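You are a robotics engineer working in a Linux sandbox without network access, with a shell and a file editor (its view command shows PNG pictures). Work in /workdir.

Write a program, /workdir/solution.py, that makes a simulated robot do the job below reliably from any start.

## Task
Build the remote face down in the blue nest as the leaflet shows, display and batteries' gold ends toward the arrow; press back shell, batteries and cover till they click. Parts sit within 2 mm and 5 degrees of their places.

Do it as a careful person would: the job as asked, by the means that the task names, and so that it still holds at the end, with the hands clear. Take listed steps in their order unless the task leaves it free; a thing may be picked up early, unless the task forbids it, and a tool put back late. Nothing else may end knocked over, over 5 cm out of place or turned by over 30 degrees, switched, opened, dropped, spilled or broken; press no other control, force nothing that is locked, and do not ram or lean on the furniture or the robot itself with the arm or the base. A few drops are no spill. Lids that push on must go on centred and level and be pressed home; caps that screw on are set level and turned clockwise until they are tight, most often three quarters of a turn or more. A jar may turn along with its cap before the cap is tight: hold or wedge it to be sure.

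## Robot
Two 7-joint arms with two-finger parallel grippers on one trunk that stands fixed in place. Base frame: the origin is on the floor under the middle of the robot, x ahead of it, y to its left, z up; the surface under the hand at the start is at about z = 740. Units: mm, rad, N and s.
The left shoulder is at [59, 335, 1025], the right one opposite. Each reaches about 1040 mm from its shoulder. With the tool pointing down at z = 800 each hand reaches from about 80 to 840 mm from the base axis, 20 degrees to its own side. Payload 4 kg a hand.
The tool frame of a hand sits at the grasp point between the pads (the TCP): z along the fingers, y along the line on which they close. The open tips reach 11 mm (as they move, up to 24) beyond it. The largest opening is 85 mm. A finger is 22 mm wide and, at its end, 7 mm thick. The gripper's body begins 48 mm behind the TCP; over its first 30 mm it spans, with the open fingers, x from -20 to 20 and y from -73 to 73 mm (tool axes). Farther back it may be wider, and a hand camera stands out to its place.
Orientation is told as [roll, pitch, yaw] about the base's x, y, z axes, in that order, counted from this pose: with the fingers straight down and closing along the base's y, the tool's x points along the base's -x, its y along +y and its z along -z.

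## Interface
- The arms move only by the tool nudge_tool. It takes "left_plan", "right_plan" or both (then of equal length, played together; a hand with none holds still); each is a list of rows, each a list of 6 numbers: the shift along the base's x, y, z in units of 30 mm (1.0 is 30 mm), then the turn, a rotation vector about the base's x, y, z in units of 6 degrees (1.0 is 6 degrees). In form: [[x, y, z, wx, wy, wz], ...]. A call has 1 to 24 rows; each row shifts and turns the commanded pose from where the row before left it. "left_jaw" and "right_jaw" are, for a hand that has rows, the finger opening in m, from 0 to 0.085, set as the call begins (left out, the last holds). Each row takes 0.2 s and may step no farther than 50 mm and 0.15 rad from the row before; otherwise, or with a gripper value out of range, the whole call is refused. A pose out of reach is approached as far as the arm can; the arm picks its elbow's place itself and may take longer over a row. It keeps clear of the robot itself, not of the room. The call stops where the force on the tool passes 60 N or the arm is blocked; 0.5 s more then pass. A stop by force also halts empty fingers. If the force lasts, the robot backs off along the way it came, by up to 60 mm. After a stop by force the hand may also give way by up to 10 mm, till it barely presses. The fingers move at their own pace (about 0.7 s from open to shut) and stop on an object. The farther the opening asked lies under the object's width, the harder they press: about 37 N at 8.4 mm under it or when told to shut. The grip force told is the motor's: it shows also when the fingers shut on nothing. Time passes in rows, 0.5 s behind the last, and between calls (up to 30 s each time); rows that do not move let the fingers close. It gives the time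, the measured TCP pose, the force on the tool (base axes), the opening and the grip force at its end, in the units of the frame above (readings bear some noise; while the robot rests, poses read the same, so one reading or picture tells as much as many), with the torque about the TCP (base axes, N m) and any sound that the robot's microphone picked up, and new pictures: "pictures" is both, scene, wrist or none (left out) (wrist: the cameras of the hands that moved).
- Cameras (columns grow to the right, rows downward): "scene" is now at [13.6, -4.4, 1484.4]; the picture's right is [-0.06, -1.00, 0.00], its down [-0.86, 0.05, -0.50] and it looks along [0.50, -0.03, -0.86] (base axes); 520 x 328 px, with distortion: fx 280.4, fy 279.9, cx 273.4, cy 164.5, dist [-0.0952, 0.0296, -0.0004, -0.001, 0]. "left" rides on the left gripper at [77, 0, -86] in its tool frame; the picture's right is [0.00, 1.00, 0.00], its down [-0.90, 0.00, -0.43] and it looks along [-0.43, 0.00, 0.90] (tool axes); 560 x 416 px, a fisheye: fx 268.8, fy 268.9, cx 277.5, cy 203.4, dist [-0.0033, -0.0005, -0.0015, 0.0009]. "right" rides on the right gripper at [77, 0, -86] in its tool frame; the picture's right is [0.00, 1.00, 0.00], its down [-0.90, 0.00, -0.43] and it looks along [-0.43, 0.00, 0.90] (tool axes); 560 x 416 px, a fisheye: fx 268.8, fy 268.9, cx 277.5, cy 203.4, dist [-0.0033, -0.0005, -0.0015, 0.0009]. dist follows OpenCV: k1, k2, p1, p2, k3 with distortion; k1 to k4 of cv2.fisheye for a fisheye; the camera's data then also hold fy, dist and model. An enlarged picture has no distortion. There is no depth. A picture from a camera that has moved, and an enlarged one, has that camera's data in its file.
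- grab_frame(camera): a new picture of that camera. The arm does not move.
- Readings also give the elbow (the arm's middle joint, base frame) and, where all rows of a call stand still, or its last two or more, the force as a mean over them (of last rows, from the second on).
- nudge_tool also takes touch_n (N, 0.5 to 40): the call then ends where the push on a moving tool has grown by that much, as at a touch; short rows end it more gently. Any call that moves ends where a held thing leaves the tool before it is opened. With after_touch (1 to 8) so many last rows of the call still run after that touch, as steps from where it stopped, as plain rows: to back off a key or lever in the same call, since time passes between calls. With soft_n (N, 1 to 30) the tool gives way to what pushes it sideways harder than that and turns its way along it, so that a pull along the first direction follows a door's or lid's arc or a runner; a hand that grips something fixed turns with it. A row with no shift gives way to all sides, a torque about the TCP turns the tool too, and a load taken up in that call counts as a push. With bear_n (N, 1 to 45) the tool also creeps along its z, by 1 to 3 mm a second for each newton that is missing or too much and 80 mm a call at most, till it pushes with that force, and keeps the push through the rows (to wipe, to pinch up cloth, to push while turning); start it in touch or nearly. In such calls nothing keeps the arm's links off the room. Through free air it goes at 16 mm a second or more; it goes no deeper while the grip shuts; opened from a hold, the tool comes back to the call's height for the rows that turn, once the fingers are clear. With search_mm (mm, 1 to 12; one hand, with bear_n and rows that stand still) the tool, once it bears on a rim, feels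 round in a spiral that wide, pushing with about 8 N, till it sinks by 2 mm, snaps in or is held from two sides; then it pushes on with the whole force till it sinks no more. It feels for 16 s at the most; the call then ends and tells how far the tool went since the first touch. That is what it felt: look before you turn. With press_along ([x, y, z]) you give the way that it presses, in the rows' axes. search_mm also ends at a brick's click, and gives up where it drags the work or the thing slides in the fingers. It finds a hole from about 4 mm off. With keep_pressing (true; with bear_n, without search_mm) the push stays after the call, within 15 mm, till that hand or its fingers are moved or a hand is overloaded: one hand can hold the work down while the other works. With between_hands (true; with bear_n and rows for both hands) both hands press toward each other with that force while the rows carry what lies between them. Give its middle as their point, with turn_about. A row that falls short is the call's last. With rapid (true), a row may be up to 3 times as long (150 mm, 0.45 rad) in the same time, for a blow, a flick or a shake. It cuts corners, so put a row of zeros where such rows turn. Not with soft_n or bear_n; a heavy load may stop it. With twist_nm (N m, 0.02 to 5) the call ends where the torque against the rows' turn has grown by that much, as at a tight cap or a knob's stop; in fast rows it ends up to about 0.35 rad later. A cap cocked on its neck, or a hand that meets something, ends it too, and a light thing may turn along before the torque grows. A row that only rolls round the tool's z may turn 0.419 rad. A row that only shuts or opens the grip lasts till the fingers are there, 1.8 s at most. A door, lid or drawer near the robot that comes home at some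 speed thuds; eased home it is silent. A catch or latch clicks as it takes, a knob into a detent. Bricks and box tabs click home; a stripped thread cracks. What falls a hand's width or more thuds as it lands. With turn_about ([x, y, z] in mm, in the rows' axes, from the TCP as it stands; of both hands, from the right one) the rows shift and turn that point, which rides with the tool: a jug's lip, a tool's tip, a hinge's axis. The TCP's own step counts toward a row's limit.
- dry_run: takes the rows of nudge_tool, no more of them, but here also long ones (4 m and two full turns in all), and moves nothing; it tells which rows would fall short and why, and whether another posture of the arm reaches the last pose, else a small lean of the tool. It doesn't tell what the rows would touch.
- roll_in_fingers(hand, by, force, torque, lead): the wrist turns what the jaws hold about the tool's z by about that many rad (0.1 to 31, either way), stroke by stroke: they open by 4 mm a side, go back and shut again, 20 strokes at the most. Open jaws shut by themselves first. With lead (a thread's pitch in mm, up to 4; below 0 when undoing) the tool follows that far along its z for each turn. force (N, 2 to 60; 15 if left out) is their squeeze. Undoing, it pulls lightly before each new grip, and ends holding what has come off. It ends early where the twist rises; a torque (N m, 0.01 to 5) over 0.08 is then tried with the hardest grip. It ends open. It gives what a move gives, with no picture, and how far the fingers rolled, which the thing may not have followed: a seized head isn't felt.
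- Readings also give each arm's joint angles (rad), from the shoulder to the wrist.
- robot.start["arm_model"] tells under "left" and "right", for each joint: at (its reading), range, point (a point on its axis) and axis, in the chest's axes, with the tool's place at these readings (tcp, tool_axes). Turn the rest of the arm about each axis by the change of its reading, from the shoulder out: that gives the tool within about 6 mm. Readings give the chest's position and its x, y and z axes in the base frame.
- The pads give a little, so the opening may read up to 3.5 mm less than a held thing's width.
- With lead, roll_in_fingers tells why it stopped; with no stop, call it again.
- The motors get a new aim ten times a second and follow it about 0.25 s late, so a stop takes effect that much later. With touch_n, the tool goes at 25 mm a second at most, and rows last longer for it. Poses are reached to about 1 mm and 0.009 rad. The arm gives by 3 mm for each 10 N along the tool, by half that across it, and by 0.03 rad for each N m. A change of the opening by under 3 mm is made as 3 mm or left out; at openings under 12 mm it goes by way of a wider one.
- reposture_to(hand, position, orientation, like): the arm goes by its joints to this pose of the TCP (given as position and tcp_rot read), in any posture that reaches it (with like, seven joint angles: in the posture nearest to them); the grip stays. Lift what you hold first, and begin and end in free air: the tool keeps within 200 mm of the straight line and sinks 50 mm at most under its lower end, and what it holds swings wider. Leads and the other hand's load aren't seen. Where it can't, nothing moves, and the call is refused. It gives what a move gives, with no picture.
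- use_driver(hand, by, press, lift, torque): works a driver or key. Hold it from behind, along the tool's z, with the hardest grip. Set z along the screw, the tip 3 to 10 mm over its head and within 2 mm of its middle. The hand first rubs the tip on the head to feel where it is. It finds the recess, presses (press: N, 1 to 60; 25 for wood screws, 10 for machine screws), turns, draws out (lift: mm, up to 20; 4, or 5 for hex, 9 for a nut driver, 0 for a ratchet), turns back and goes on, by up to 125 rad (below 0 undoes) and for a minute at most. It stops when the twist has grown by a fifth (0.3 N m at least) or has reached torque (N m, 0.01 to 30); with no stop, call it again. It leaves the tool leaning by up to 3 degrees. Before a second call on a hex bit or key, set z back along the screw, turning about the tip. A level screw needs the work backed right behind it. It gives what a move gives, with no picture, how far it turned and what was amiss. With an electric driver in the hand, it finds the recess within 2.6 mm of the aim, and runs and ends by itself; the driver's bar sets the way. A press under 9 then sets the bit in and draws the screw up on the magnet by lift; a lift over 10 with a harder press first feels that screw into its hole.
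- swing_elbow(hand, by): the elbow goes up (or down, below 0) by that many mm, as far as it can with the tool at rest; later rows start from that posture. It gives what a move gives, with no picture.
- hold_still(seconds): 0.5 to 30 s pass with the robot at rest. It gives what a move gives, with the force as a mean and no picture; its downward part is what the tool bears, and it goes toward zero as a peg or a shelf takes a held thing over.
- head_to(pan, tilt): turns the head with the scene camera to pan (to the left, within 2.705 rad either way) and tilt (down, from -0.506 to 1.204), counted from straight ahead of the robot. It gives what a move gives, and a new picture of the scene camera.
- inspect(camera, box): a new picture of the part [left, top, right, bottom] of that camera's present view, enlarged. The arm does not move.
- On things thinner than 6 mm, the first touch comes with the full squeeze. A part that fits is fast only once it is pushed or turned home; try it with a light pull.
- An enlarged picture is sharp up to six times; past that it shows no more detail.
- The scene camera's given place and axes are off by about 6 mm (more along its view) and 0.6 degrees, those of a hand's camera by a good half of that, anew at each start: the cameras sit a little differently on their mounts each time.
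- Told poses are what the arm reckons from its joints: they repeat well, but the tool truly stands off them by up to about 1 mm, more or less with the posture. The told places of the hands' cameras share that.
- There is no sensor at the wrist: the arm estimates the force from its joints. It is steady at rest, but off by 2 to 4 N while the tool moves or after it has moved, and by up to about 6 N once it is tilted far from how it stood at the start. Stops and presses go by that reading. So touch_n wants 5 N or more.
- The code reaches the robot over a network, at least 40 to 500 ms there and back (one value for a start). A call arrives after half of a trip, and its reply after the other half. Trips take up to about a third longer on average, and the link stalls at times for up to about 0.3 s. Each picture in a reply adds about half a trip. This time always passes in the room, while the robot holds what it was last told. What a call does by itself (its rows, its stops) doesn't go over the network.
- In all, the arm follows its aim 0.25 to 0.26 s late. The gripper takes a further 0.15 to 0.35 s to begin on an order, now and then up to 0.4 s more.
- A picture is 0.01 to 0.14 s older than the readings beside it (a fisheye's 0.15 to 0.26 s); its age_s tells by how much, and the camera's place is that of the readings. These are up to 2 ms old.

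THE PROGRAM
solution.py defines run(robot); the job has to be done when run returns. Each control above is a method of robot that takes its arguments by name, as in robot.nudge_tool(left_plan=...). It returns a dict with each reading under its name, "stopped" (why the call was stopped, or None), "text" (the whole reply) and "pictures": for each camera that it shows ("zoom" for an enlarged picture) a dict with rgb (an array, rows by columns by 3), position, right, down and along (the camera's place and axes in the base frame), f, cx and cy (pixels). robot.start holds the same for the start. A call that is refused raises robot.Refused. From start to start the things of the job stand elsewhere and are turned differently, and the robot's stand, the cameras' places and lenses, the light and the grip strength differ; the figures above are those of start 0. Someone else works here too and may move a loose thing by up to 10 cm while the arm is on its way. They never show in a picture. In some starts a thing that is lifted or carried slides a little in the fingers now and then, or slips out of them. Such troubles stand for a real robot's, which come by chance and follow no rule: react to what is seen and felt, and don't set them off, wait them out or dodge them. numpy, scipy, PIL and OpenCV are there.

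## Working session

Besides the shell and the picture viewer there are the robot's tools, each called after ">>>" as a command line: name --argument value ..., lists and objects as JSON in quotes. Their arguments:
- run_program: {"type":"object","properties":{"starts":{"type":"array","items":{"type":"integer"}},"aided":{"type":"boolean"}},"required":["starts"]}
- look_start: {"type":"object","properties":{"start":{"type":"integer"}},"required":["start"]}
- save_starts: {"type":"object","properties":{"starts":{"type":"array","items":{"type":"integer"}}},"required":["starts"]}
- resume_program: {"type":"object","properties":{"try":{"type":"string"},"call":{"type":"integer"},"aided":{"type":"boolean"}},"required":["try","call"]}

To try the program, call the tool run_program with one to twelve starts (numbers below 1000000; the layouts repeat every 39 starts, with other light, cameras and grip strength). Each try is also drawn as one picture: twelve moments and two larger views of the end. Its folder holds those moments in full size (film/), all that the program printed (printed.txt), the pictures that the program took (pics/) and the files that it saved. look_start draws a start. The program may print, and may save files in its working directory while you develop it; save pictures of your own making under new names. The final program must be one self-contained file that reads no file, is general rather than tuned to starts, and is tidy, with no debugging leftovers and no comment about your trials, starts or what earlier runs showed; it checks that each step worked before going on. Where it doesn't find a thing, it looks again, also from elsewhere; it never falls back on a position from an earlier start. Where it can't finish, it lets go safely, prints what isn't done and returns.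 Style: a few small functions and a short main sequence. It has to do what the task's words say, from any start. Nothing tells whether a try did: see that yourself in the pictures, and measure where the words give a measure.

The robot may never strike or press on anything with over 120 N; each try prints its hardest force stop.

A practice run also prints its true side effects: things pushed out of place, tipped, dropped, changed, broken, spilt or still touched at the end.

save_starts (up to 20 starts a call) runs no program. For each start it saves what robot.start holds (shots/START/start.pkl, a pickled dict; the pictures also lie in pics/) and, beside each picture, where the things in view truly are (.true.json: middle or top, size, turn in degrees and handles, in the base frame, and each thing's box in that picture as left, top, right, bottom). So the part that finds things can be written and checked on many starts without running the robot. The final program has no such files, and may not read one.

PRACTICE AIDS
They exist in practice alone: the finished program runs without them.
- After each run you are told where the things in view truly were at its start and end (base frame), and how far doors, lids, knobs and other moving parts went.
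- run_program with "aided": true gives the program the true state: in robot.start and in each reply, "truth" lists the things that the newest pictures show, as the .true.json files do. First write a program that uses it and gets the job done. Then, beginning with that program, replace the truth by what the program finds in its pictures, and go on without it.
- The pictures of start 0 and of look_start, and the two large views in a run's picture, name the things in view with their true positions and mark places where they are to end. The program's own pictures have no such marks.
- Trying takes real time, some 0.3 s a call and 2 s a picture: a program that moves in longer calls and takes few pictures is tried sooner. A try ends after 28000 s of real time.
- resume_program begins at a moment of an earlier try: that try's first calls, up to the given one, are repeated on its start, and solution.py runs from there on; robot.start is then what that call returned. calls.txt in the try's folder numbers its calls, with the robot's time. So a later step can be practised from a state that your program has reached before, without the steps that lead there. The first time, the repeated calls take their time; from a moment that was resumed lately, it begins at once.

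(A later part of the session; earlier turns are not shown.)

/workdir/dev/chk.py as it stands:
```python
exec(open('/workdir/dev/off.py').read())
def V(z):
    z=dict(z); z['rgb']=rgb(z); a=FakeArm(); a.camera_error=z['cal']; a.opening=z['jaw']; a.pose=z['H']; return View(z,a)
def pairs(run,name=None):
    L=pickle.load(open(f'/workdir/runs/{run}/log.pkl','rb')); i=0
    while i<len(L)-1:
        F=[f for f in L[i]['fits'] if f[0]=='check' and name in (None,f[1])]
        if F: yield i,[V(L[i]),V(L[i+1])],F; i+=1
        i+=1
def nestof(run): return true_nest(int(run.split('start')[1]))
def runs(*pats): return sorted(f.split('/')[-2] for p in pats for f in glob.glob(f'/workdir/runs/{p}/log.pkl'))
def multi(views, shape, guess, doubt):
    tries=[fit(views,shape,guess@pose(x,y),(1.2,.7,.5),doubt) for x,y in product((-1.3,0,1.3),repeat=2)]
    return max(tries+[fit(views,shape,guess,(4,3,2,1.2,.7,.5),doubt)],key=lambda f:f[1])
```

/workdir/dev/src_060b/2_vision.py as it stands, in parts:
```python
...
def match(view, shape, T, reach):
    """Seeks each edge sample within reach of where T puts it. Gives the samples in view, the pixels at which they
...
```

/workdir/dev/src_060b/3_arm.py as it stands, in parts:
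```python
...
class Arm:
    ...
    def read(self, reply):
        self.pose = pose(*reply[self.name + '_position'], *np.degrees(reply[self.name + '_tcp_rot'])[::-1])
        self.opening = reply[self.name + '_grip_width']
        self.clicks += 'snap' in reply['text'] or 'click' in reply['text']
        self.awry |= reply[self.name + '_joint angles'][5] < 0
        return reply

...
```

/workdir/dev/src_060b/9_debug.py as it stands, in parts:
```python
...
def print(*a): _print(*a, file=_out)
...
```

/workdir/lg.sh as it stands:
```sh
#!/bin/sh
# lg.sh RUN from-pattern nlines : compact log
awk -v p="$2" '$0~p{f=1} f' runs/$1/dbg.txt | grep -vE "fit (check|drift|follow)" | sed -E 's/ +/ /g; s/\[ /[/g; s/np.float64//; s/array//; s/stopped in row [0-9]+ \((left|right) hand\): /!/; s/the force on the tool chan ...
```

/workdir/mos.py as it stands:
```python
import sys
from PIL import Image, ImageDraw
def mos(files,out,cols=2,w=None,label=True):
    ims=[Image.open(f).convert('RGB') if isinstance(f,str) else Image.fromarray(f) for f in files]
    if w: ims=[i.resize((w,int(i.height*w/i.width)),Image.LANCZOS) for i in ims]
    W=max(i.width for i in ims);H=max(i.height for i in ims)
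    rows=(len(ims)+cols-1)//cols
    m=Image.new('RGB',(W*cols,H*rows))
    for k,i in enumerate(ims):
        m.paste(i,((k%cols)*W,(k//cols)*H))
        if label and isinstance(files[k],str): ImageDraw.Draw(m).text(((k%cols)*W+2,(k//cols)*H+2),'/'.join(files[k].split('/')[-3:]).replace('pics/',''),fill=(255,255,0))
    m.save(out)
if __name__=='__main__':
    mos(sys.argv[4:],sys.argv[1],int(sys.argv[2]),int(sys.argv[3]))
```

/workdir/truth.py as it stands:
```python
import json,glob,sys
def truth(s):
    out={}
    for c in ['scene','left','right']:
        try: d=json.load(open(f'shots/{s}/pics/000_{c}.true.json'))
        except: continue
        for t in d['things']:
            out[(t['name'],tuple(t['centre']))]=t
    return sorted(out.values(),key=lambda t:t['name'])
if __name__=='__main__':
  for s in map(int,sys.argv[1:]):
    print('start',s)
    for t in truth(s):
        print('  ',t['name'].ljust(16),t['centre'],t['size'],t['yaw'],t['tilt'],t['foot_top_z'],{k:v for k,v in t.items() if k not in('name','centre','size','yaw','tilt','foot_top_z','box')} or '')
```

```bash
cd /workdir; ./lg.sh 061_start156 "work_loose" 260 150 | grep -v "fit \|locate" | head -150
```

```text
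work_loose front shell 
 => front shell FRONT [-108.9 -73.2 -11.3 0.3 -0.1 -1.5] 
 caught [-36.8 -25.6 0.2 148.6 1.9 -2.4] host [-108.9 -73.2 -11.3 0.3 -0.1 -1.5]
 push_out front shell 
 mv r t549 [-152. -71.6 16.9 -89.6 20.6 0.1] miss [0.6 -0.4 4.4] F [-0.7, -0.7, 2.4] w 11.2 0.5 !touch
 mv r t551 [-151.9 -71.5 16.4 -89.5 20.6 0.3] miss [0.1 0.1 13.9] F [-6.1, -5.2, 26.0] w 11.5 2.0 
 mv r t556 [-150.4 -79.9 16. -88.4 22.7 1.2] miss [1.4 19.7 13.5] F [1.8, 24.4, 17.2] w 12.0 1.2 
 mv r t559 [-151. -80.9 15.7 -87.9 23.4 1.5] miss [0.7 27.1 15.2] F [2.9, 33.5, 18.0] w 12.5 1.9 
 mv r t580 [-152.3 -81.8 15.9 -87.7 23.4 1.3] miss [-0.6 27.9 17.4] F [-0.5, 33.9, 22.1] w 12.0 0.8 
 mv r t602 [-153.1 -83.1 16.2 -87.7 23.4 1.3] miss [-1.4 27.9 18.2] F [-1.6, 33.7, 22.9] w 12.0 0.6 
 mv r t623 [-153.3 -83.8 16.3 -87.6 23.4 1.2] miss [-1.6 28. 18.6] F [-2.1, 33.3, 24.8] w 12.0 1.4 
 mv r t644 [-153.5 -84.5 15.9 -87.7 23.4 1.2] miss [-1.8 28. 17.7] F [-1.6, 33.5, 23.0] w 12.0 1.7 
 mv r t666 [-153.7 -85.8 16.2 -87.7 23.4 1.2] miss [-2.1 27.9 18.3] F [-2.2, 33.2, 24.8] w 12.0 1.6 
 mv r t687 [-154.1 -86.4 16. -87.7 23.4 1.1] miss [-2.5 27.9 17.3] F [-2.8, 33.4, 23.4] w 12.0 2.0 
 mv r t708 [-154.5 -87.6 16.3 -87.7 23.4 1. ] miss [-2.9 27.9 17.5] F [-2.9, 33.4, 23.6] w 12.0 1.8 
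 mv r t730 [-154.9 -88.3 16.2 -87.7 23.3 1. ] miss [-3.3 27.9 17. ] F [-4.0, 33.1, 24.5] w 12.0 2.5 
 mv r t751 [-155.2 -89.6 16.4 -87.9 23.3 0.9] miss [-3.6 27.9 16.7] F [-3.5, 33.5, 22.7] w 11.5 1.7 
 mv r t773 [-155.8 -90.7 16.6 -87.9 23.3 0.9] miss [-4.1 27.9 17.1] F [-3.6, 33.4, 22.5] w 11.5 3.0 
 mv r t794 [-156. -91.9 16.7 -87.9 23.3 0.9] miss [-4.3 27.8 17.4] F [-4.3, 33.3, 24.5] w 12.5 3.3 
 mv r t816 [-156. -93.1 16.8 -87.7 23.1 1.1] miss [-4.3 27.9 16.8] F [-3.8, 33.3, 22.3] w 12.5 18.1 
 mv r t839 [-149.3 -130.5 16.6 -88.9 21.4 0.9] miss [2.3 9.6 14.4] F [-2.0, 9.4, 23.4] w 9.2 0.4 
 mv r t862 [-147.8 -136.1 15.4 -89.5 20.2 0.9] miss [3.9 -2.2 14.4] F [-2.5, -6.8, 26.4] w 9.5 2.5 
 mv r t863 [-147.6 -135.2 15.4 -89.5 20.3 0.9] miss [4.1 -1.3 14.4] F [-2.3, -5.6, 25.9] w 9.5 1.8 
 mv r t864 [-154. -133.5 18. -89.4 20.1 0.2] miss [-2.3 0.4 -8. ] F [-1.5, -0.6, 1.2] w 14.0 0.9 !the held thing left the tool; the commanded pose is 
work_loose front shell 
 => front shell FRONT [-112.1 -76.3 -9.5 5. -1.3 -3.7] 
 caught [-37.7 -39. -3.4 149.5 -4.6 -3.9] host [-112.1 -76.3 -9.5 5. -1.3 -3.7]
 brace front shell 
 set_aside front shell 
 pick front shell ('right', ([0. , 0. , 21.3, -0. , 0. , 0. ]), 50.6, (0.0))
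 mv r t884 [-112.1 -75.2 10.7 5. -1.3 -3.6] miss [0.3 -0.4 -0.3] F [-2.3, 0.5, 0.2] w 56.5 0.1 
 mv r t886 [-112.1 -75.3 11.1 5. -1.1 -3.7] miss F [-0.8, -0.2, 3.1] w 50.5 18.2 
 mv r t893 [-108.6 -73.3 12. 0.8 0.6 -0.3] miss [0. 0. 5.3] F [-2.2, -1.6, 0.7] w 50.5 18.5 !touch
 mv r t896 [-108.7 -73.6 13. 0.8 -0.1 0.2] miss F [-0.8, -0.8, 0.6] w 55.5 0.1 
work_loose front shell 
 => front shell FRONT [-129.1 -76.7 -10.1 4.1 1. -2.3] 
 caught [-57. -40.8 4.9 148.8 -6.6 0.7] host [-129.1 -76.7 -10.1 4.1 1. -2.3]
 brace front shell 
 set_aside front shell 
 pick front shell ('right', ([-12. , -0. , 21.3, -0. , 0. , 0. ]), 50.6, (0.3))
Setback: the front shell has moved
work_loose front shell 
 => front shell FRONT [-171.7 -89.1 -11.5 11.9 -0.7 -2.7] 
 => front shell FRONT [-215.3 -117. -10. 12. 0.8 -2.6] 
 => display DISPLAY [-270.6 -180.8 0.9 155. 2.6 -9.7] 
untangle front shell 
 set_aside front shell 
 pick front shell ('left', ([0. , 0. , 21.3, 180. , 0. , 0. ]), 50.6, (0.1))
Setback: the front shell has moved
work_loose front shell 
 => front shell FRONT [-303.8 -183.1 -11.6 17.2 -0.2 -3.5] 
 => front shell FRONT [-354.4 -260.7 -10.4 44.3 0.5 -3.2] 
 => display DISPLAY [-359.2 -331.5 -10.1 161.6 4.5 -0.3] 
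untangle front shell 
 set_aside front shell 
 pick front shell ('right', ([-26.1, 0. , 22.5, 180. , -12. , 0. ]), 50.6, (2.3))
 mv r t1010 [-373.8 -277.4 11. -136.7 -12.4 3.2] miss [-0.3 0.3 0.8] F [-0.1, -0.3, 1.2] w 56.5 0.2 !touch
 mv r t1012 [-373.7 -276.7 13.1 -136.7 -12.3 3.3] miss F [-1.9, 2.3, 6.8] w 50.5 19.6 
 mv r t1020 [-260.9 -94.3 10.6 179.5 -11.9 0. ] miss [-0.1 0.2 2.2] F [-1.3, -0.4, 1.3] w 50.5 18.3 !touch
 mv r t1022 [-260.9 -94.3 10.6 179.5 -12. 0. ] miss F [-1.2, -0.4, 1.1] w 56.0 0.1 
work_loose front shell 
 => front shell FRONT [-235.1 -94.9 -11.7 0.1 0. 0.4] 
 => display DISPLAY [-359.8 -332.9 -11.5 160.8 -0.3 -0.1] 
 => front shell FRONT [-235.2 -94.7 -11.8 0.2 -0.4 -1.4] 
pick front shell ('left', ([36. , -0. , 21.5, 0. , 0. , 0. ]), 50.6, (2.0))
 mv l t1059 [-198.2 -95.1 8.4 -0.5 -0.3 -1.3] miss [0. 0.1 0.7] F [0.3, 0.3, 1.7] w 56.5 0.6 
 mv l t1061 [-197.8 -95.2 9.8 -0.4 -0.4 -1.2] miss F [0.4, 1.5, 2.9] w 50.8 18.8 
insert 
 mv l t1070 [36.8 0.1 22. -0.9 -0.3 -0.7] miss [-0. 0.3 2.8] F [-1.4, -0.5, 2.4] w 50.8 19.1 
 mv l t1072 [36.7 0.2 22.1 -1.1 -0.3 -0.5] miss F [-0.1, -1.2, -1.6] w 55.5 0.0 
 => front shell FRONT [-0.1 0.1 -0.4 -0.3 -0.4 0.1] off [-0.1 0.1 -0.4 -0.3 -0.4 0.1]
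 => display DISPLAY [-359.5 -332.9 -11.7 160.8 -0.1 0.5] 
pick display ('right', ([-12.3, 0. , 24.4, 0. , -12. , -0. ]), 38, (0.6))
 mv r t1101 [-347.8 -336.1 11.9 161.1 -12.1 0.7] miss [0.4 0.6 -0.1] F [-0.7, 0.0, 1.0] w 44.0 0.0 
 mv r t1103 [-347.7 -336. 12.5 161.1 -12.1 0.6] miss F [-0.1, 0.1, 2.1] w 38.0 19.1 
insert 
 mv r t1106 [-241. -305.1 72.7 161.5 -12.5 1. ] miss [-273.1 -305.7 21.8] F [-0.1, -0.3, -0.5] w 33.2 0.0 !the held thing left the tool; the commanded
Setback: the right arm did not get through: !the held thing left the tool; the commanded pose is now the measured one
 survey 
 survey 
Setback: the display was not found
 survey 
 survey 
Setback: the display was not found
 survey 
 survey 
Setback: the display was not found
 survey 
 survey 
Setback: the display was not found
 survey 
 survey 
Setback: the display was not found
 survey 
 survey 
Setback: the display was not found
 survey 
 survey 
Setback: the display was not found
 survey 
 survey 
Setback: the display was not found
 survey 
 survey 
Setback: the display was not found
 survey 
 survey 
Setback: the display was not found
 survey 
 survey 
Setback: the display was not found
 survey 
 survey 
Setback: the display was not found
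 survey 
 survey 
Setback: the display was not found
Giving up: the display would not go in
Not in place: display, keypad, infrared window, circuit board, back shell, first battery, second battery, battery cover
cpu 98 MB 750 pictures 272 done ['front shell']
```

View /workdir/runs/061_start156/film.png

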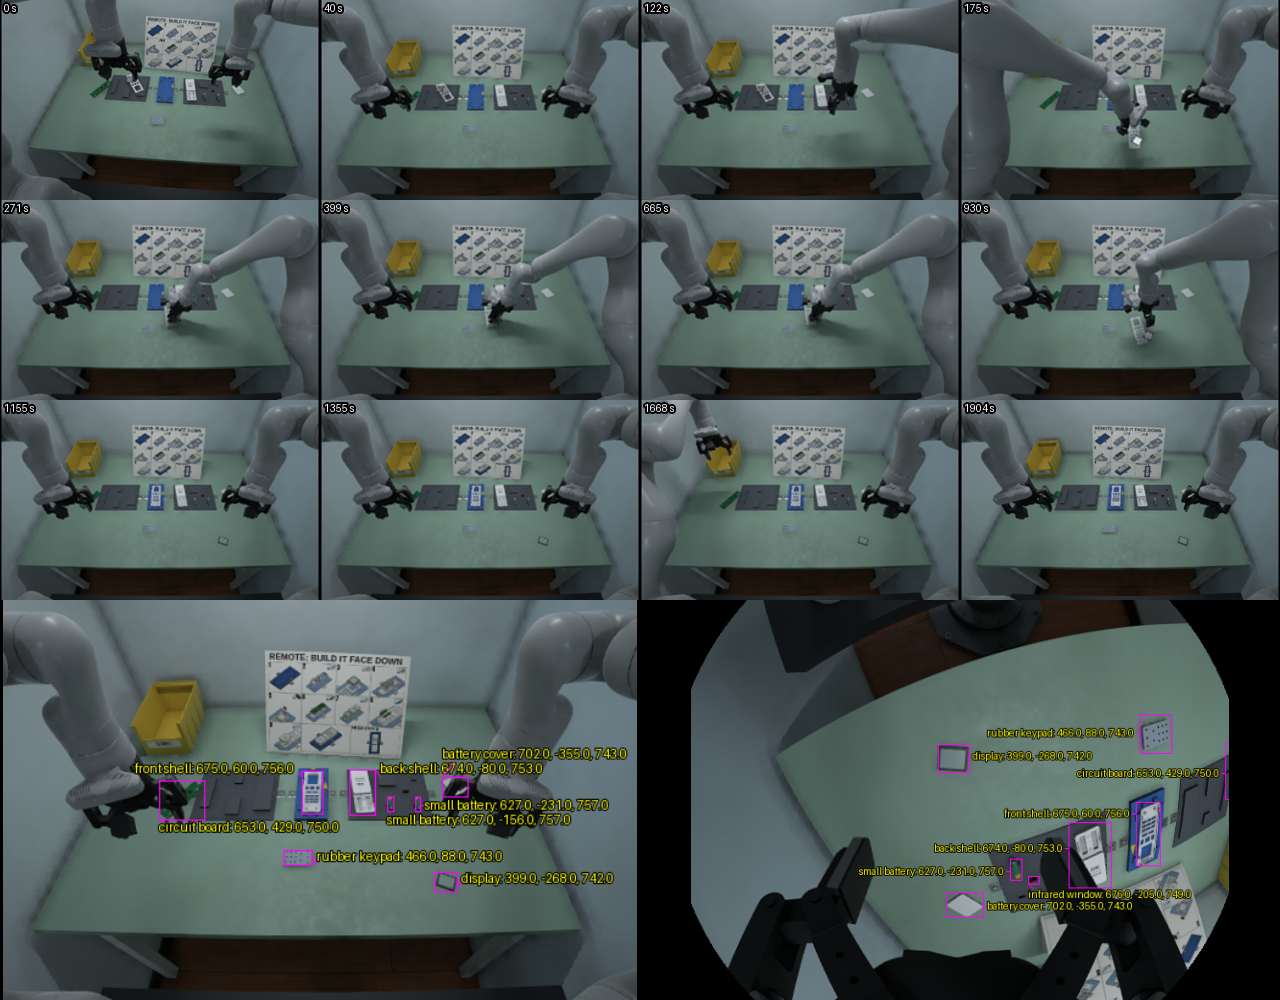

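```bash
cd /workdir && cat show.py crop.py | head -70; grep -n "fit \|survey" runs/061_start156/dbg.txt | awk '/DISPLAY/' | tail -30 | cut -c1-170
```

```text
import pickle,sys
import numpy as np, cv2
from mos import mos
run=sys.argv[1]; L=pickle.load(open(f'runs/{run}/log.pkl','rb'))
cols=int(sys.argv[2]); w=int(sys.argv[3])
sel=sys.argv[4:]
exec(open('/workdir/dev/off.py').read())
def g(i,z):
    z=dict(z); z['rgb']=rgb(z)
    if z.get('fits'):
        a=FakeArm(); a.camera_error=z['cal']; a.opening=z['jaw']; a.pose=z['H']
        last={n:(globals()[n],T) for who,n,T,q,g0 in sorted(z['fits'],key=lambda f:f[3]) if n}
        im=draw(View(z,a),list(last.values()))
        cv2.putText(im,f"{i} {z.get('tag','')}",(4,20),0,0.7,(255,255,0),2); return im
    im=np.clip(z['rgb']*(235/np.percentile(z['rgb'],99.5)),0,255).astype(np.uint8).copy()
    cv2.putText(im,f"{i} {z.get('tag','')}",(4,20),0,0.7,(255,255,0),2); return im
idx=[]
for s in sel:
    if ':' in s: a,b=s.split(':'); idx+=list(range(len(L)))[int(a or 0):int(b) if b else None]
    elif s.lstrip('-').isdigit(): idx.append(int(s))
    else: idx+=[i for i,z in enumerate(L) if s in z.get('tag','')]
mos([g(i,L[i]) for i in idx or range(len(L))],'/tmp/m.png',cols,w)
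"""crop.py RUN cols width mm [SHAPE] idx... : crops round the last best non-nest fit, with overlay"""
import sys,pickle
exec(open('/workdir/dev/off.py').read())
L=pickle.load(open(f'runs/{sys.argv[1]}/log.pkl','rb')); mm=float(sys.argv[4]); w=int(sys.argv[3]); out=[]
want=None
for i in sys.argv[5:]:
    if not i.lstrip('-').isdigit(): want=i; continue
    i=int(i)
    z=dict(L[i]); z['rgb']=rgb(z); a=FakeArm(); a.camera_error=z['cal']; a.opening=z['jaw']; a.pose=z['H']; v=View(z,a)
    who,n,T,q,g=max([f for f in z['fits'] if f[1] not in('NEST','RIM') and f[0]!='follow_shell' and want in (None,f[1])],key=lambda f:f[3])
    c=v.pixels(T[:3,3]); r=mm/2*v.focal/carried(inv(v.camera),T[:3,3])[2]; k=w/2/r
    M=np.float32([[k,0,w/2-k*c[0]],[0,k,w/2-k*c[1]]])
    im=cv2.warpAffine(np.clip((z['rgb']/np.percentile(z['rgb'],99.5))**.8*245,0,255).astype(np.uint8),M,(w,w),flags=cv2.INTER_CUBIC)
    P=carried(T,outline(globals()[n],T,v.camera[:3,3])[0])
    for u in (v.pixels(P[v.shows(P)])-c)*k+w/2: cv2.circle(im,(int(u[0]*16),int(u[1]*16)),16,(255,0,255),-1,cv2.LINE_AA,4)
    cv2.putText(im,f"{i} {n} {q:.2f}",(4,20),0,0.6,(255,255,0),2); out.append(im)
mos(out,'/tmp/m.png',int(sys.argv[2]),w)
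87:      fit check DISPLAY [20, 21] q0.27 [-233.5 -192.5  -18.2  -23.9  -24.9    0.2] d [ 0.1  0.  -0.6  0.1 -1.8 -3.6]
101:      fit check DISPLAY [25, 26] q0.25 [-354.7 -253.    -0.9  159.9    3.3   -4.9] d [ 0.8  1.7  0.6 -0.3 -0.6  4.8]
102:      fit check DISPLAY [25, 26] q0.69 [-357.  -288.2    4.2  158.7   -2.7    1.3] d [-0.  -0.   0.  -0.1 -0.2  0. ]
103:      fit check DISPLAY [25, 26] q0.29 [-329.5 -293.6    6.1  -11.8   26.4   13.4] d [-0.7  0.1 -0.9  0.4  3.8 -0. ]
113:      fit check DISPLAY [33, 34] q0.22 [-358.9 -289.     6.2  159.9   -4.7    9.1] d [ 1.5  1.4  1.9  1.2 -2.   7.9]
114:      fit check DISPLAY [33, 34] q0.90 [-359.2 -331.5  -10.1  161.6    4.5   -0.3] d [ 0.  0. -0. -0.  0.  0.]
115:      fit check DISPLAY [33, 34] q0.36 [-327.1 -342.5  -14.4  -19.1   18.6   -0.6] d [-0.5 -0.2 -2.2 -0.4  6.2 -0.5]
116:      fit check DISPLAY [33, 34] q0.41 [-327.3 -338.    -6.1  -15.6   13.9    5.5] d [-1.   0.2 -2.7  0.6  8.7  1.1]
130:      fit check DISPLAY [38, 39] q0.10 [-292.  -140.   -13.    96.     5.3   -4.8] d [  3.8   2.6   2.  -21.1   4.8  -2. ]
132:      fit check DISPLAY [40, 41] q0.94 [-359.8 -332.9  -11.5  160.8   -0.3   -0.1] d [ 0.2  1.4 -1.4 -0.8 -4.7  0.2]
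155:      fit check DISPLAY [49, 50] q0.94 [-359.5 -332.9  -11.7  160.8   -0.1    0.5] d [-0.3 -0.  -0.1 -0.   0.2  0.7]
158:      fit pick DISPLAY [51] q0.90 [-359.9 -332.9  -11.6  160.9   -0.1    0.5] d [ 0.4  0.1  0.   0.1 -0.  -0. ]
165:      fit check DISPLAY [52, 53] q0.13 [-258.2 -297.5  -11.2  155.8   -1.4   -8.1] d [ 5.8 -2.2 -5.2 -5.6 -1.4 -8.1]
166:      fit check DISPLAY [56, 57] q0.09 [ -11.6 -259.1    0.9 -174.7  -22.7   -1.2] d [ 4.5  1.6  5.4  1.  -2.6 -4.5]
167:      fit check DISPLAY [56, 57] q0.22 [ -19.1 -268.5   -2.7  175.7   -2.3   -6.3] d [ 0.6 -0.1  0.3 -0.9 -2.2 -0.8]
168:      fit check DISPLAY [56, 57] q0.22 [ -18.5 -260.8    6.8 -173.3  -26.3   -2.4] d [ 0.2  0.2  1.2  0.3 -4.2 -0.2]
169:      fit check DISPLAY [56, 57] q0.19 [  18.2 -255.8    5.6    9.2  -23.8   -8.8] d [ 0.1  0.4  0.6  1.2 -2.3 -2.4]
170:      fit check DISPLAY [58, 59] q0.12 [ -24.7 -269.3   -4.1  174.     6.6    3.7] d [ 0.   0.2 -0.1  0.7 -2.8  0.5]
171:      fit check DISPLAY [58, 59] q0.21 [ -18.5 -272.     0.9 -175.2   -5.4   -3.6] d [ 0.1 -0.   0.3  0.  -0.6 -0.6]
172:      fit check DISPLAY [58, 59] q0.22 [  17.  -256.5    9.9    5.5  -37.1   -1.8] d [ 0.8 -0.8  3.  -2.7 -8.2  2.6]
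173:      fit check DISPLAY [58, 59] q0.21 [  15.8 -256.1   -7.     6.6   19.     3.9] d [ 0.9 -0.2  0.1  0.4 -2.4  1.8]
204:      fit check DISPLAY [188, 189] q0.21 [ -17.4 -272.1   -4.5  178.3    2.6   19.4] d [-1.2 -0.4 -0.3  0.8 -0.3  7.7]
205:      fit check DISPLAY [188, 189] q0.22 [ -17.5 -270.    -5.5 -179.3    2.    11.6] d [-0.1  0.  -1.2  0.6  0.   3.2]
206:      fit check DISPLAY [188, 189] q0.22 [  20.1 -259.6   -0.2   -2.    -8.6    1. ] d [ 1.2  0.1 -0.8  0.2 -3.5 -1.6]
207:      fit check DISPLAY [188, 189] q0.23 [ -19.7 -271.     5.1  179.8  -12.     8.4] d [ 0.   0.  -0.1 -0.1  0.5  0.7]
224:      fit check DISPLAY [254, 255] q0.20 [ -17.4 -271.8   -1.9 -174.6   -4.5   -1.2] d [-0.4 -1.8  3.   2.4 -3.6 -7.3]
225:      fit check DISPLAY [254, 255] q0.23 [  17.9 -269.8    3.6    3.7  -31.3    0.6] d [-1.2 -0.2 -0.4  5.2 -5.5 -7.3]
226:      fit check DISPLAY [254, 255] q0.20 [ -19.6 -261.1    5.3 -170.9  -18.    -5.7] d [ 0.3  0.   0.5  0.9  0.1 -1.3]
227:      fit check DISPLAY [254, 255] q0.22 [  16.9 -255.9   -7.1    8.3   14.3    7.8] d [ 1.4 -0.6 -3.2  1.   2.   3.3]
228:      fit check DISPLAY [254, 255] q0.20 [ -19.1 -269.4   -0.8  177.8   -7.1   -2.3] d [-0.   0.  -0.2 -0.2  0.2 -0.7]
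```

```bash
cd /workdir && cat > /tmp/slips.py <<'E'
import re,glob
n=0
for d in sorted(glob.glob('runs/0[3-6]?_start*')):
    k=int(d[5:8])
    if k<37 or 42<=k<=51 or 53<=k<=56: continue
    try: L=open(d+'/dbg.txt').read().splitlines()
    except: continue
    n+=1
    part=None
    for i,l in enumerate(L):
        m=re.match(r' *pick ([a-z ]+) \(.*?\[(.*?)\]',l)
        if m: part=m[1]; g=m[2]; ti=i
        if 'held thing left' in l and l.lstrip().startswith('mv') and part and i-ti<14:
            t0=[x for x in L[ti:i] if x.lstrip().startswith('mv')]
            nxt=next((x for x in L[i:] if x.lstrip().startswith('=> '+part)),'').strip()
            f=lambda s: re.sub(r' +',' ',s)
            print(d[5:],part,'grip',f(g),'|',f(t0[-1].strip())[3:34] if t0 else '','->',f(l.strip())[3:40],'|',f(nxt)[3+len(part):70],'| built' if any('is built' in x for x in L) else '| FAIL')
print(n)
E
python /tmp/slips.py
```

```text
037_start25 front shell grip -0. , -0. , 21.3, -0. , 0. , 0.  | l t152 [ -85.6 280.1 17.4 -148. -> l t159 [-55. 88.5 71.3 66.9 1.7 1.3]  |  FRONT [-102.2 111.5 -7. 79.7 0.1 -12.9] | FAIL
037_start3 front shell grip -0. , 0. , 21.3, -0. , 0. , -0.  | l t157 [-42.1 157.7 20.7 -53.1  -> l t165 [-41. 61.8 71.7 121.6 -0.1 -0. |  FRONT [-51.8 58.7 -0.3 132.4 3.2 9.5] | built
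038_start5 second battery grip -0. , 0. , 21.5, 0. , 0. , 0.  | r t607 [-42.2 -11. 43.7 2.5 8.  -> r t608 [-41.8 -10.9 54.6 2.6 7.9 0.1] |  BATTERY [-46.5 -11.9 18.4 2.5 6.6 0.2] off [-0. -0.1 | built
040_start28 front shell grip  0. , 0. , 21.3, 0. , 0. , -0.  | l t176 [-204. 164.1 8.8 0.2 0.  -> l t180 [-36.3 29.2 72.1 -0. 0.2 -0.3] |  FRONT [-75. 68.6 -5.2 2.9 -1.9 -10. ] | built
041_start26 front shell grip 36. , 0. , 21.8, -0. , 0. , -0.  | l t153 [-152.1 76.8 9.6 52.1 -0 -> l t155 [-152.7 77.2 21.4 52.1 -0.2 1. |  FRONT [-175.7 48.9 -12.2 52.3 -0.3 0.6] | built
052_start0 display grip  0. , 0. , 23.2, 0. , 0. , 0.  | l t1351 [-235.1 -60.1 21.4 0. - -> l t1353 [-234.4 -60.1 33.7 -0.1 0.1 - |  DISPLAY [-236.8 -67. -11.1 -2.8 -0.3 -1.1] | FAIL
052_start11 front shell grip -0. , -0. , 21.3, -0. , 0. , 0.  | l t181 [-203.5 3.2 9.2 34. -0.1 -> l t184 [-194.2 3.6 71.5 32.2 0.1 -0.2 |  FRONT [-201.7 2.1 -12.3 32.6 -0.1 0.8] | FAIL
052_start23 display grip -12.3, 0. , 24.4, 0. , -12. , 0.  | r t446 [38.6 2.9 34.4 0.2 -3.8  -> r t448 [39.1 3.5 35.9 -0.3 -3.9 -3.7] |  DISPLAY [47.1 1.7 9.4 -0.7 7.8 -4.1] off [ 1.3 2.2 8.7 -0.5 | FAIL
052_start23 display grip -12.3, -0. , 24.4, 180. , 12. , 0.  | r t645 [ 30.5 1.7 31.5 -179.6 1 -> r t647 [ 34.1 0.4 50.3 179.9 12.3 0.1 |  DISPLAY [ 53. 23. 8. -14.2 7.5 -7.6] off [ 7.2 23.3 7.3 -14 | FAIL
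052_start23 display grip -1.3, 0. , 20.8, 90. , 0. , -4.  | r t866 [49.6 2.5 29.1 89.6 3.5  -> r t869 [49.6 5.1 34.4 89.9 2.8 3.7] m |  DISPLAY [52.5 3.3 8.8 4.2 8.2 -3.1] off [ 5.5 3.4 8.1 4.3 8 | FAIL
052_start23 display grip -14. , 0. , 24.5, 0. , -22. , -0.  | r t890 [ 43.6 3. 32.8 5.5 -13.8 -> r t892 [ 43.2 3.1 36.1 5.1 -13.9 -3.4 |  DISPLAY [53.6 8.6 8.9 5. 10.2 -3. ] off [ 7.6 8.2 8.2 5. 10 | FAIL
052_start23 display grip -14. , 0. , 24.5, 180. , 22. , 0.  | r t911 [ 44.9 8.6 33. -174.2 11 -> r t913 [ 45.7 6.9 36.8 -174.3 11.8 3. |  DISPLAY [55.6 8.6 8.9 4.8 9.2 -3.3] off [10. 8.2 8.2 4.7 9. | FAIL
052_start7 display grip -0. , 0. , 22.4, 90. , 0. , 0.  | r t503 [-165.9 -92.8 14.8 89.5  -> r t505 [-165.5 -92.2 17.2 89.7 5.3 -0 |  DISPLAY [-162.6 -95.5 -7.7 -0.6 1.2 -6.2] | FAIL
052_start7 display grip  -0. , 0. , 22.4, -90. , 0. , 0.  | r t550 [-164.4 -92.4 14.3 -89.6 -> r t552 [-165.4 -91.7 17.3 -89.8 -5.8  |  DISPLAY [-162.1 -94.9 -8.5 0.5 1.3 -6. ] | FAIL
052_start7 display grip -15.7, -0. , 24.4, 0. , 12. , 0.  | r t622 [-178.4 -96.1 26.1 -0.9  -> r t626 [-180.7 -94.6 19.7 -0.4 11.7 0 |  DISPLAY [-166.1 -91.3 -8.3 1.2 0.3 -5.9] | FAIL
052_start7 display grip -15.7, 0. , 24.4, 0. , 12. , -0.  | r t647 [-180.9 -87.8 18.4 0.1 1 -> r t652 [-180.4 -94.9 23.3 -0.4 11.8 - |  DISPLAY [-165.9 -96.7 -7.9 0.4 0.2 -6.2] | FAIL
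052_start7 display grip -15.7, 0. , 24.4, 0. , 12. , 0.  | r t678 [-181.2 -94.2 26.3 -1.3  -> r t682 [-179.5 -94.5 21. -0.3 12.2 0. |  DISPLAY [-165.2 -91.5 -8.4 0.6 0.3 -5.8] | FAIL
052_start7 display grip -15.7, 0. , 24.4, -0. , 12. , -0.  | r t702 [-181. -88.6 18.4 -0.2 1 -> r t708 [-181. -94.4 20.7 0.2 12.1 0.4 |  DISPLAY [-165.7 -89.9 -8.3 0.9 -0.1 -6.2] | FAIL
052_start7 display grip -15.7, 0. , 24.4, -0. , 12. , 0.  | r t734 [-181.6 -87.8 25.9 -0.5  -> r t738 [-180.1 -95.2 21. 0. 11.6 0.2] |  DISPLAY [-165.8 -92.4 -8.2 1.3 -0.3 -3.2] | FAIL
052_start7 display grip -15.7, 0. , 24.4, 0. , 12. , -0.  | r t759 [-180.9 -90.3 19.3 0.9 1 -> r t765 [-180.7 -94.9 20.7 -0.3 12.1 - |  DISPLAY [-165.7 -91.5 -8. -0.3 0.4 -5.9] | FAIL
052_start7 display grip -15.7, -0. , 24.4, -0. , 12. , -0.  | r t790 [-181.1 -88.7 26.3 -1.5  -> r t795 [-180.4 -94.4 20.7 -0.1 11.5 0 |  DISPLAY [-165.4 -92. -8.3 0.6 0. -5.8] | FAIL
052_start7 display grip -15.7, 0. , 24.4, 0. , 12. , -0.  | r t815 [-180.8 -88.4 18.2 -0.6  -> r t820 [-180.4 -94.3 23.4 -0.1 11.8 0 |  DISPLAY [-166.4 -95.8 -7.9 0.4 0.6 -5.9] | FAIL
052_start7 display grip -15.7, -0. , 24.4, -0. , 12. , -0.  | r t844 [-181.3 -92.5 18.2 -0.7  -> r t849 [-180.3 -94.9 20.9 -0.5 11.6 0 |  DISPLAY [-166.3 -91. -8.6 0.8 -0. -5.6] | FAIL
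052_start7 display grip -15.7, 0. , 24.4, -0. , 12. , 0.  | r t867 [-181.5 -87.8 17.4 -0.3  -> r t868 [-181.6 -87.4 18. -0.3 12. -5. |  DISPLAY [-167.9 -91.3 -8.3 1. -0.2 -6.2] | FAIL
052_start7 display grip -15.7, 0. , 24.4, 180. , -12. , 0.  | r t891 [-184.1 -89.4 26.1 179.7 -> r t894 [-179.8 -94.4 23.7 179.8 -12.  |  DISPLAY [-165.5 -98.4 -8.5 0.7 1.4 -5.6] | FAIL
052_start7 display grip -15.7, 0. , 24.4, 180. , -12. , 0.  | r t919 [-180.7 -96.3 26.1 179.7 -> r t924 [-180.2 -93.7 20.3 179.8 -11.7 |  DISPLAY [-165.9 -91.9 -8.5 0.2 0.8 -5.3] | FAIL
052_start7 display grip -15.7, 0. , 24.4, 180. , -12. , 0.  | r t948 [-180.7 -89.6 18.2 179.1 -> r t954 [-180.9 -95.3 19.5 179.9 -12.  |  DISPLAY [-165.4 -89.9 -9.1 0.3 1.2 -5. ] | FAIL
052_start7 display grip -15.7, -0. , 24.4, 180. , -12. , 0.  | r t978 [-180.9 -87.3 25.8 179.2 -> r t983 [-179.6 -94.6 20. -179.9 -11.8 |  DISPLAY [-165.3 -90.9 -8.7 0.3 0.8 -4.7] | FAIL
052_start7 display grip -15.7, 0. , 24.4, 180. , -12. , 0.  | r t1007 [-180.7 -89.1 25.4 179. -> r t1011 [-180.6 -94.2 19.8 179.9 -11. |  DISPLAY [-165. -91.3 -9.2 0.6 2.5 -4.7] | FAIL
052_start7 display grip -15.7, 0. , 24.4, 180. , -12. , 0.  | r t1036 [-181.1 -95.3 34.6 179. -> r t1038 [-180. -94.9 23. 180. -11.8 - |  DISPLAY [-165.9 -96. -8.1 0.5 0.8 -5.7] | FAIL
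052_start7 display grip -15.7, 0. , 24.4, 180. , -12. , 0.  | r t1061 [-179.8 -92.8 17.9 179. -> r t1066 [-180. -94.4 19.7 179.9 -11.7 |  DISPLAY [-165.7 -91.2 -9.3 0.1 1.4 -4.8] | FAIL
052_start7 display grip -15.7, 0. , 24.4, 180. , -12. , 0.  | r t1089 [-180.7 -88.6 17.8 179. -> r t1095 [-180.7 -94.8 19.6 180. -12.1 |  DISPLAY [-166.4 -92.2 -8.3 0.5 0.4 -4.8] | FAIL
052_start7 display grip -15.7, -0. , 24.4, 180. , -12. , 0.  | r t1123 [-181.8 -90.5 25.4 179. -> r t1127 [-179.5 -94.5 19.8 -179.9 -12 |  DISPLAY [-165.6 -91.8 -8.9 0.7 0.8 -4.9] | FAIL
052_start7 display grip -15.7, -0. , 24.4, 180. , -12. , 0.  | r t1150 [-180.8 -89. 17.6 -179. -> r t1156 [-180.5 -94.4 21.8 180. -11.6 |  DISPLAY [-165.4 -95.9 -8.9 -0.1 0.8 -4.5] | FAIL
052_start7 display grip -15.7, 0. , 24.4, 180. , -12. , 0.  | r t1180 [-180.4 -94.1 25.7 178. -> r t1184 [-180.1 -94.4 19.8 179.7 -11. |  DISPLAY [-165. -91.6 -9.4 0.3 1.5 -4.6] | FAIL
052_start7 display grip -15.7, 0. , 24.4, 180. , -12. , 0.  | r t1208 [-181. -90.3 25.2 179.4 -> r t1213 [-179.8 -94.4 19.4 -180. -12. |  | FAIL
052_start8 front shell grip  0. , 0. , 21.3, -0. , 0. , 0.  | l t143 [ -1.5 134.5 20.6 -0.3 0 -> l t146 [-1. 33.4 71.6 -0.2 0.1 0. ] m |  FRONT [ 4.6 81.6 -1.1 -13.1 0.4 -0.7] | FAIL
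057_start110 front shell grip -14.1, 0. , 23. , -0. , 12. , 0.  | l t225 [-249. -111.1 12. 0.3 11 -> l t230 [-220.7 -56.9 71.9 64.4 11.8 1 |  FRONT [-222.1 -58.3 -7.4 48.9 -2.9 3.3] | built
057_start110 front shell grip -52.9, -0. , 26.6, -0. , -12. , -0.  | l t716 [-127.3 155.2 13.8 -91.1 -> l t718 [-127. 154.9 12.5 -90.7 -12. - |  FRONT [-129.3 103.3 -12. -91. -0.3 0. ] | built
057_start78 front shell grip  0. , 0. , 21.3, 0. , 0. , 0.  | l t161 [ 27.9 182.3 22.1 -147.9 -> l t164 [ -45.8 175.3 72.4 -153.7 0.5  |  FRONT [ 3. 183.9 0.2 -149.7 0.4 0.5] | FAIL
057_start92 circuit board grip  4.6, 0. , 29. , 0. , 0. , 0.  | l t248 [ 13.1 196.5 28.7 -150.8 -> l t252 [ -73.3 179.2 72.6 -177. 0.6 - |  BOARD [ -62.9 187.8 -1.2 -164.7 3.2 -12.8] | built
058_start117 front shell grip  -2.1, -0. , 22.5, 180. , -12. , 0.  | r t1658 [-215.6 -242.5 12.1 -14 -> r t1662 [-124.6 -100.1 71.5 -173.1 -1 |  FRONT [-147.7 -132.1 -10. 22. -1.5 -1. ] | built
058_start117 battery cover grip  0. , -0. , 21.6, 180. , 0. , 0.  | r t2165 [ 24.2 -416. 9.7 -152.8 -> r t2170 [ -44.1 -47.2 71.4 -175.9 0.1 |  COVER [-48. -85.7 -9.3 17.9 1.1 -4.9] | built
058_start89 battery cover grip -0. , 0. , 21.9, -0. , 0. , 0.  | r t970 [-232.7 -128.5 9.3 -0. 0 -> r t977 [ -74.1 -20. 72.1 -152.8 0. 0. |  COVER [45.3 -0.2 15.4 0.1 2.5 -1.8] | built
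060_start156 front shell grip  2.1, 0. , 22.5, -0. , -12. , -0.  | r t1040 [-114.1 -101.8 13.2 8.6 -> r t1042 [-106.7 -73. 34.3 0.9 -12.4 - |  FRONT [-106. -85.3 -9.1 7.6 -1.8 -2.1] | FAIL
060_start164 front shell grip -0. , 0. , 21.3, -0. , 0. , -0.  | l t154 [ 0.3 135.8 20.1 0.4 0.1 -> l t157 [ 0.3 -0.2 64.7 -0.1 0.2 0.1]  |  FRONT [ -2.3 57. -3. -0.4 -0.3 -15.8] | FAIL
060_start164 infrared window grip -1.4, -0. , 31. , 0. , 12. , 0.  | r t494 [ 2.3 -275. 25.1 165.3 8 -> r t498 [ 73.6 0.3 58.5 180. 12.1 -0.1 |  FALLEN_WINDOW [106.1 -22.7 -11.3 176.7 -0. -0.6] | FAIL
060_start164 infrared window grip  -2.5, 0. , 24.6, 180. , 0. , 0.  | r t782 [-199.7 -61.8 12.2 -90.  -> r t785 [-200.1 -62.4 33.1 -90. -0.1 0 |  FALLEN_WINDOW [-170.6 12.1 -11.5 149.5 -0.9 0.6] | FAIL
061_start156 display grip -12.3, 0. , 24.4, 0. , -12. , -0.  | r t1103 [-347.7 -336. 12.5 161. -> r t1106 [-241. -305.1 72.7 161.5 -12. |  | FAIL
70
```

```bash
cd /workdir && python show.py 061_start156 3 520 51 52 53 54 55 64 && grep -n "" runs/061_start156/calls.txt | awk '$2>1095 && $2<1125' | cut -c1-60
```

```text
323:323 1097.5 s nudge_tool
324:324 1097.5 s inspect
325:325 1099.0 s nudge_tool
326:326 1101.2 s nudge_tool
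327:327 1103.0 s nudge_tool
328:328 1104.2 s nudge_tool
329:329 1105.6 s nudge_tool
330:330 1106.8 s nudge_tool
331:331 1110.9 s nudge_tool
332:332 1111.0 s inspect
333:333 1113.0 s nudge_tool
334:334 1113.1 s inspect
335:335 1119.1 s nudge_tool
336:336 1120.5 s nudge_tool
337:337 1120.6 s inspect
338:338 1122.8 s nudge_tool
339:339 1122.9 s inspect
```

View /tmp/m.png

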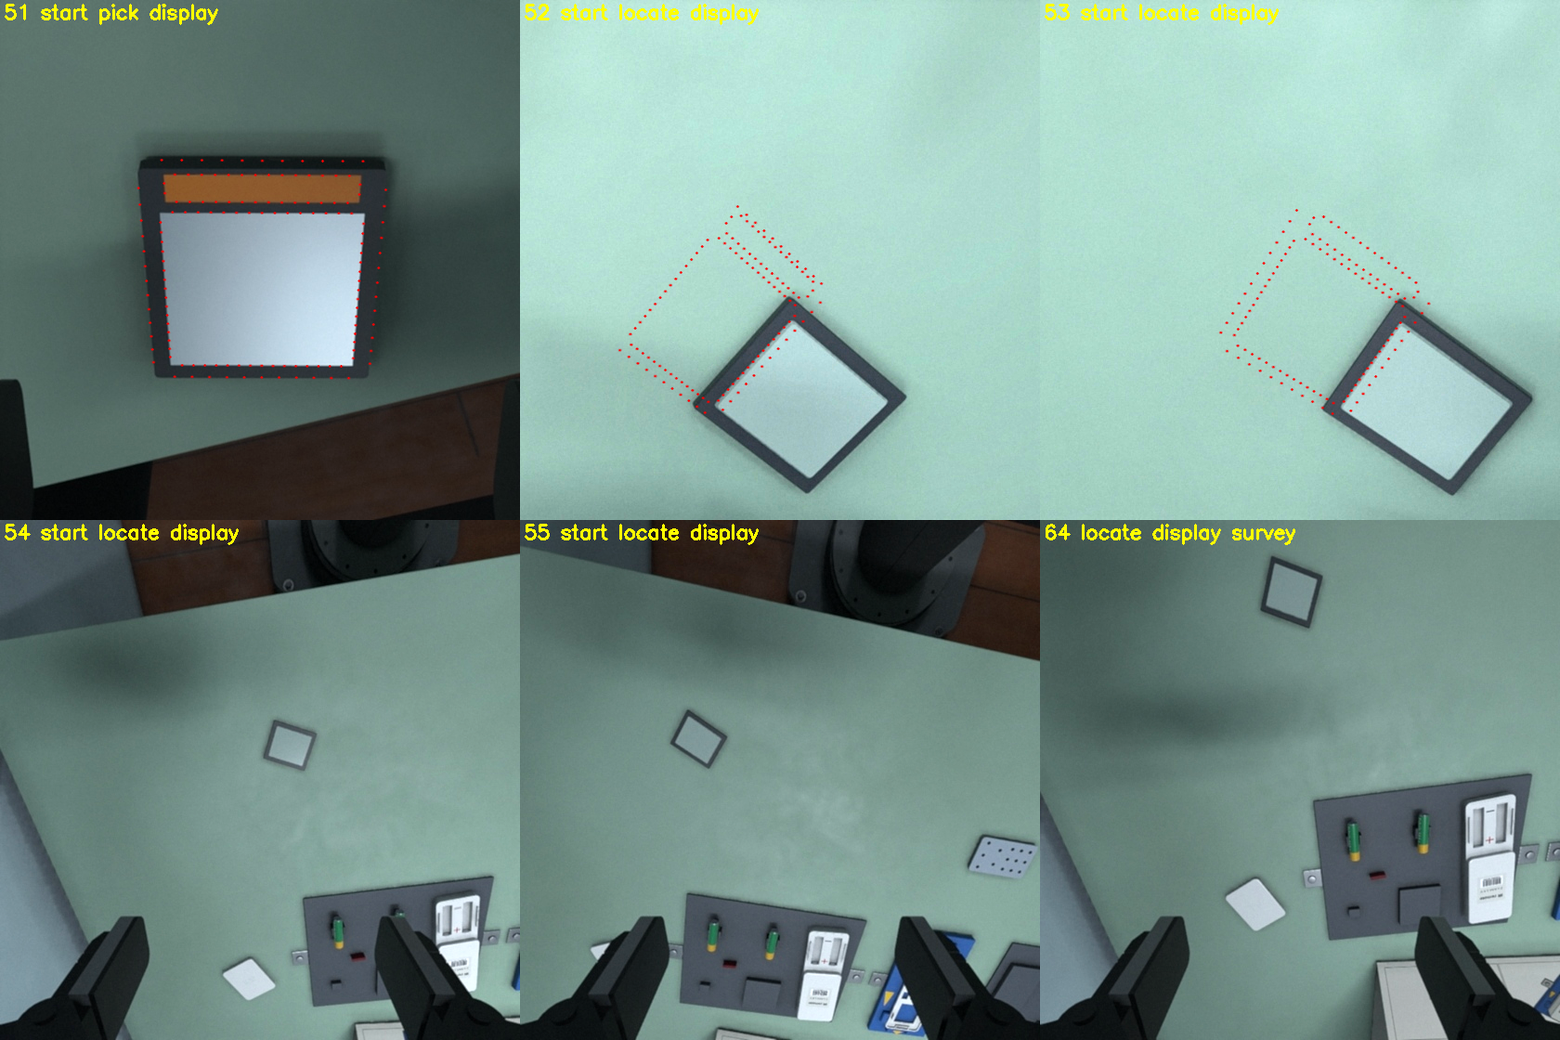

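```bash
cd /workdir && cat dev/off.py dev/fake.py; cat dev/st_window.py | head -50
```

```text
"""offline helpers: load the real source without the task, and logged pictures as Views"""
import sys, glob, pickle, time
sys.path.insert(0,'/workdir')
for f in ('1_shapes','2_vision','3_arm','4_bench','5_task'): exec(open(f'/workdir/src/{f}.py').read())
from truth import truth
from mos import mos
np.set_printoptions(suppress=True,linewidth=200,precision=2)
MOUNT=pose(-77,0,86); MOUNT[:3,:3]=np.array([[0,1,0],[.9026,0,.4305],[.4305,0,-.9026]]).T
class FakeArm:
    def __init__(s): s.mount=MOUNT; s.camera_error=np.eye(4); s.opening=85
def rgb(z): return z['rgb'] if z['rgb'].ndim==3 else cv2.imdecode(z['rgb'],1)
def views(path,arms=None,keep=lambda z:True):
    arms=arms or {'left':FakeArm(),'right':FakeArm()}; V=[]
    for z in pickle.load(open(path,'rb')):
        if not keep(z): continue
        a=arms.get(z.get('hand'))
        if a: a.opening=z.get('jaw',85); a.pose=camera_pose(z)@inv(MOUNT)
        z['rgb']=rgb(z)
        if 'cal' in z and a: a.pose=z['H']; a.camera_error=z['cal']
        v=View(z,a); v.z=z; V.append(v)
    return V,arms
def true_nest(s):
    b1=max([t for t in truth(s%39) if t['name']=='small battery'],key=lambda t:t['centre'][1])
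    return pose(b1['centre'][0]+48,b1['centre'][1]+215.7,752)
def draw(v,items,reach=None):
    im=np.clip(v.rgb*(235/np.percentile(v.rgb,99.5)),0,255).astype(np.uint8).copy()
    for shape,T in items:
        P=carried(T,outline(shape,T,v.camera[:3,3])[0])
        for u in v.pixels(P[v.shows(P)]): cv2.circle(im,(int(u[0]*16),int(u[1]*16)),12,(255,0,0),-1,cv2.LINE_AA,4)
    return im
SH={'front shell':FRONT,'back shell':BACK,'rubber keypad':KEYPAD,'display':DISPLAY,'circuit board':BOARD,'battery cover':COVER,'infrared window':WINDOW,'small battery':BATTERY}
"""fake(RUN) -> a Bench as after take_stock, from the debug log"""
exec(open('/workdir/dev/chk.py').read())
import re
def fake(run):
    txt=open(f'/workdir/runs/{run}/dbg.txt').read()
    nums=lambda s:[float(x) for x in s.split()]
    class R: start=None
    R.start={'pictures':{'left':None,'right':None},'text':''}
    for h,s in (('left',1),('right',-1)): R.start.update({h+'_position':[370,280*s,1020],h+'_tcp_rot':[0,0,.3*s],h+'_grip_width':85,h+'_joint angles':[0,0,0,0,0,1,0]})
    b=Bench(R)
    m=re.search(r'^nest \[(.*?)\] leaflet \[(.*?)\]',txt,re.M); b.nest=b.shell=pose(*nums(m[1])); b.leaflet=b.nest@pose(*nums(m[2]))
    for p in b.parts:
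        m=re.search(r'^    '+p.name+r' (\w+) \[(.*?)\]',txt,re.M)
        if m: p.shape=globals()[m[1]]; p.pose=b.nest@pose(*nums(m[2]))
    return b
def at_end(run):
    b=fake(run); s=pickle.load(open(f'/workdir/runs/{run}/state.pkl','rb'))
    b.nest=b.shell=s['nest']; b.leaflet=s['leaflet']
    for p,(n,T) in zip(b.parts,s['parts']): p.shape,p.pose=globals()[n],T
    return b
import glob,re,sys
for f in sorted(sum((glob.glob(f'/workdir/runs/{p}_start*/dbg.txt') for p in sys.argv[1:]),[])):
    L=open(f).read().split('\n'); i=0
    while i<len(L):
        if L[i].startswith('pick infrared'):
            j=i+1; blk=[]
            while j<len(L) and not L[j].startswith('locate'): blk.append(L[j]); j+=1
            while j<len(L) and '=>' not in L[j] and 'Setback' not in L[j]: j+=1
            g=re.search(r"\('(\w)\w+', array\(\[(.*?)\]",L[i]); h=[float(x) for x in g[2].split(',')]
            k=[n for n,l in enumerate(blk) if 'measure_grip' in l]
            mv=[l for l in blk[k[-1]:] if ' mv ' in l] if k else []
            ms=[(re.search(r'miss \[(.*?)\]',l)[1].split()[2]+('!' if 'stopped' in l else '')+'/'+re.search(r'F \[.*, (.*?)\]',l)[1]) for l in mv if re.search(r'miss \[',l)]
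            off=re.search(r'off \[(.*?)\]',L[j]) if j<len(L) else None
            d=[re.search(r' d \[(.*?)\]',blk[n])[1].split() for n in k[::2]]
            print(f.split('/')[-2][:3]+'_'+f.split('start')[1].split('/')[0],g[1],int(h[3]),int(h[4]),'dx',[x[0] for x in d],' '.join(ms),'|',re.sub(' +',' ',off[1]) if off else L[j][:60] if j<len(L) else '')
            i=j
        i+=1
```

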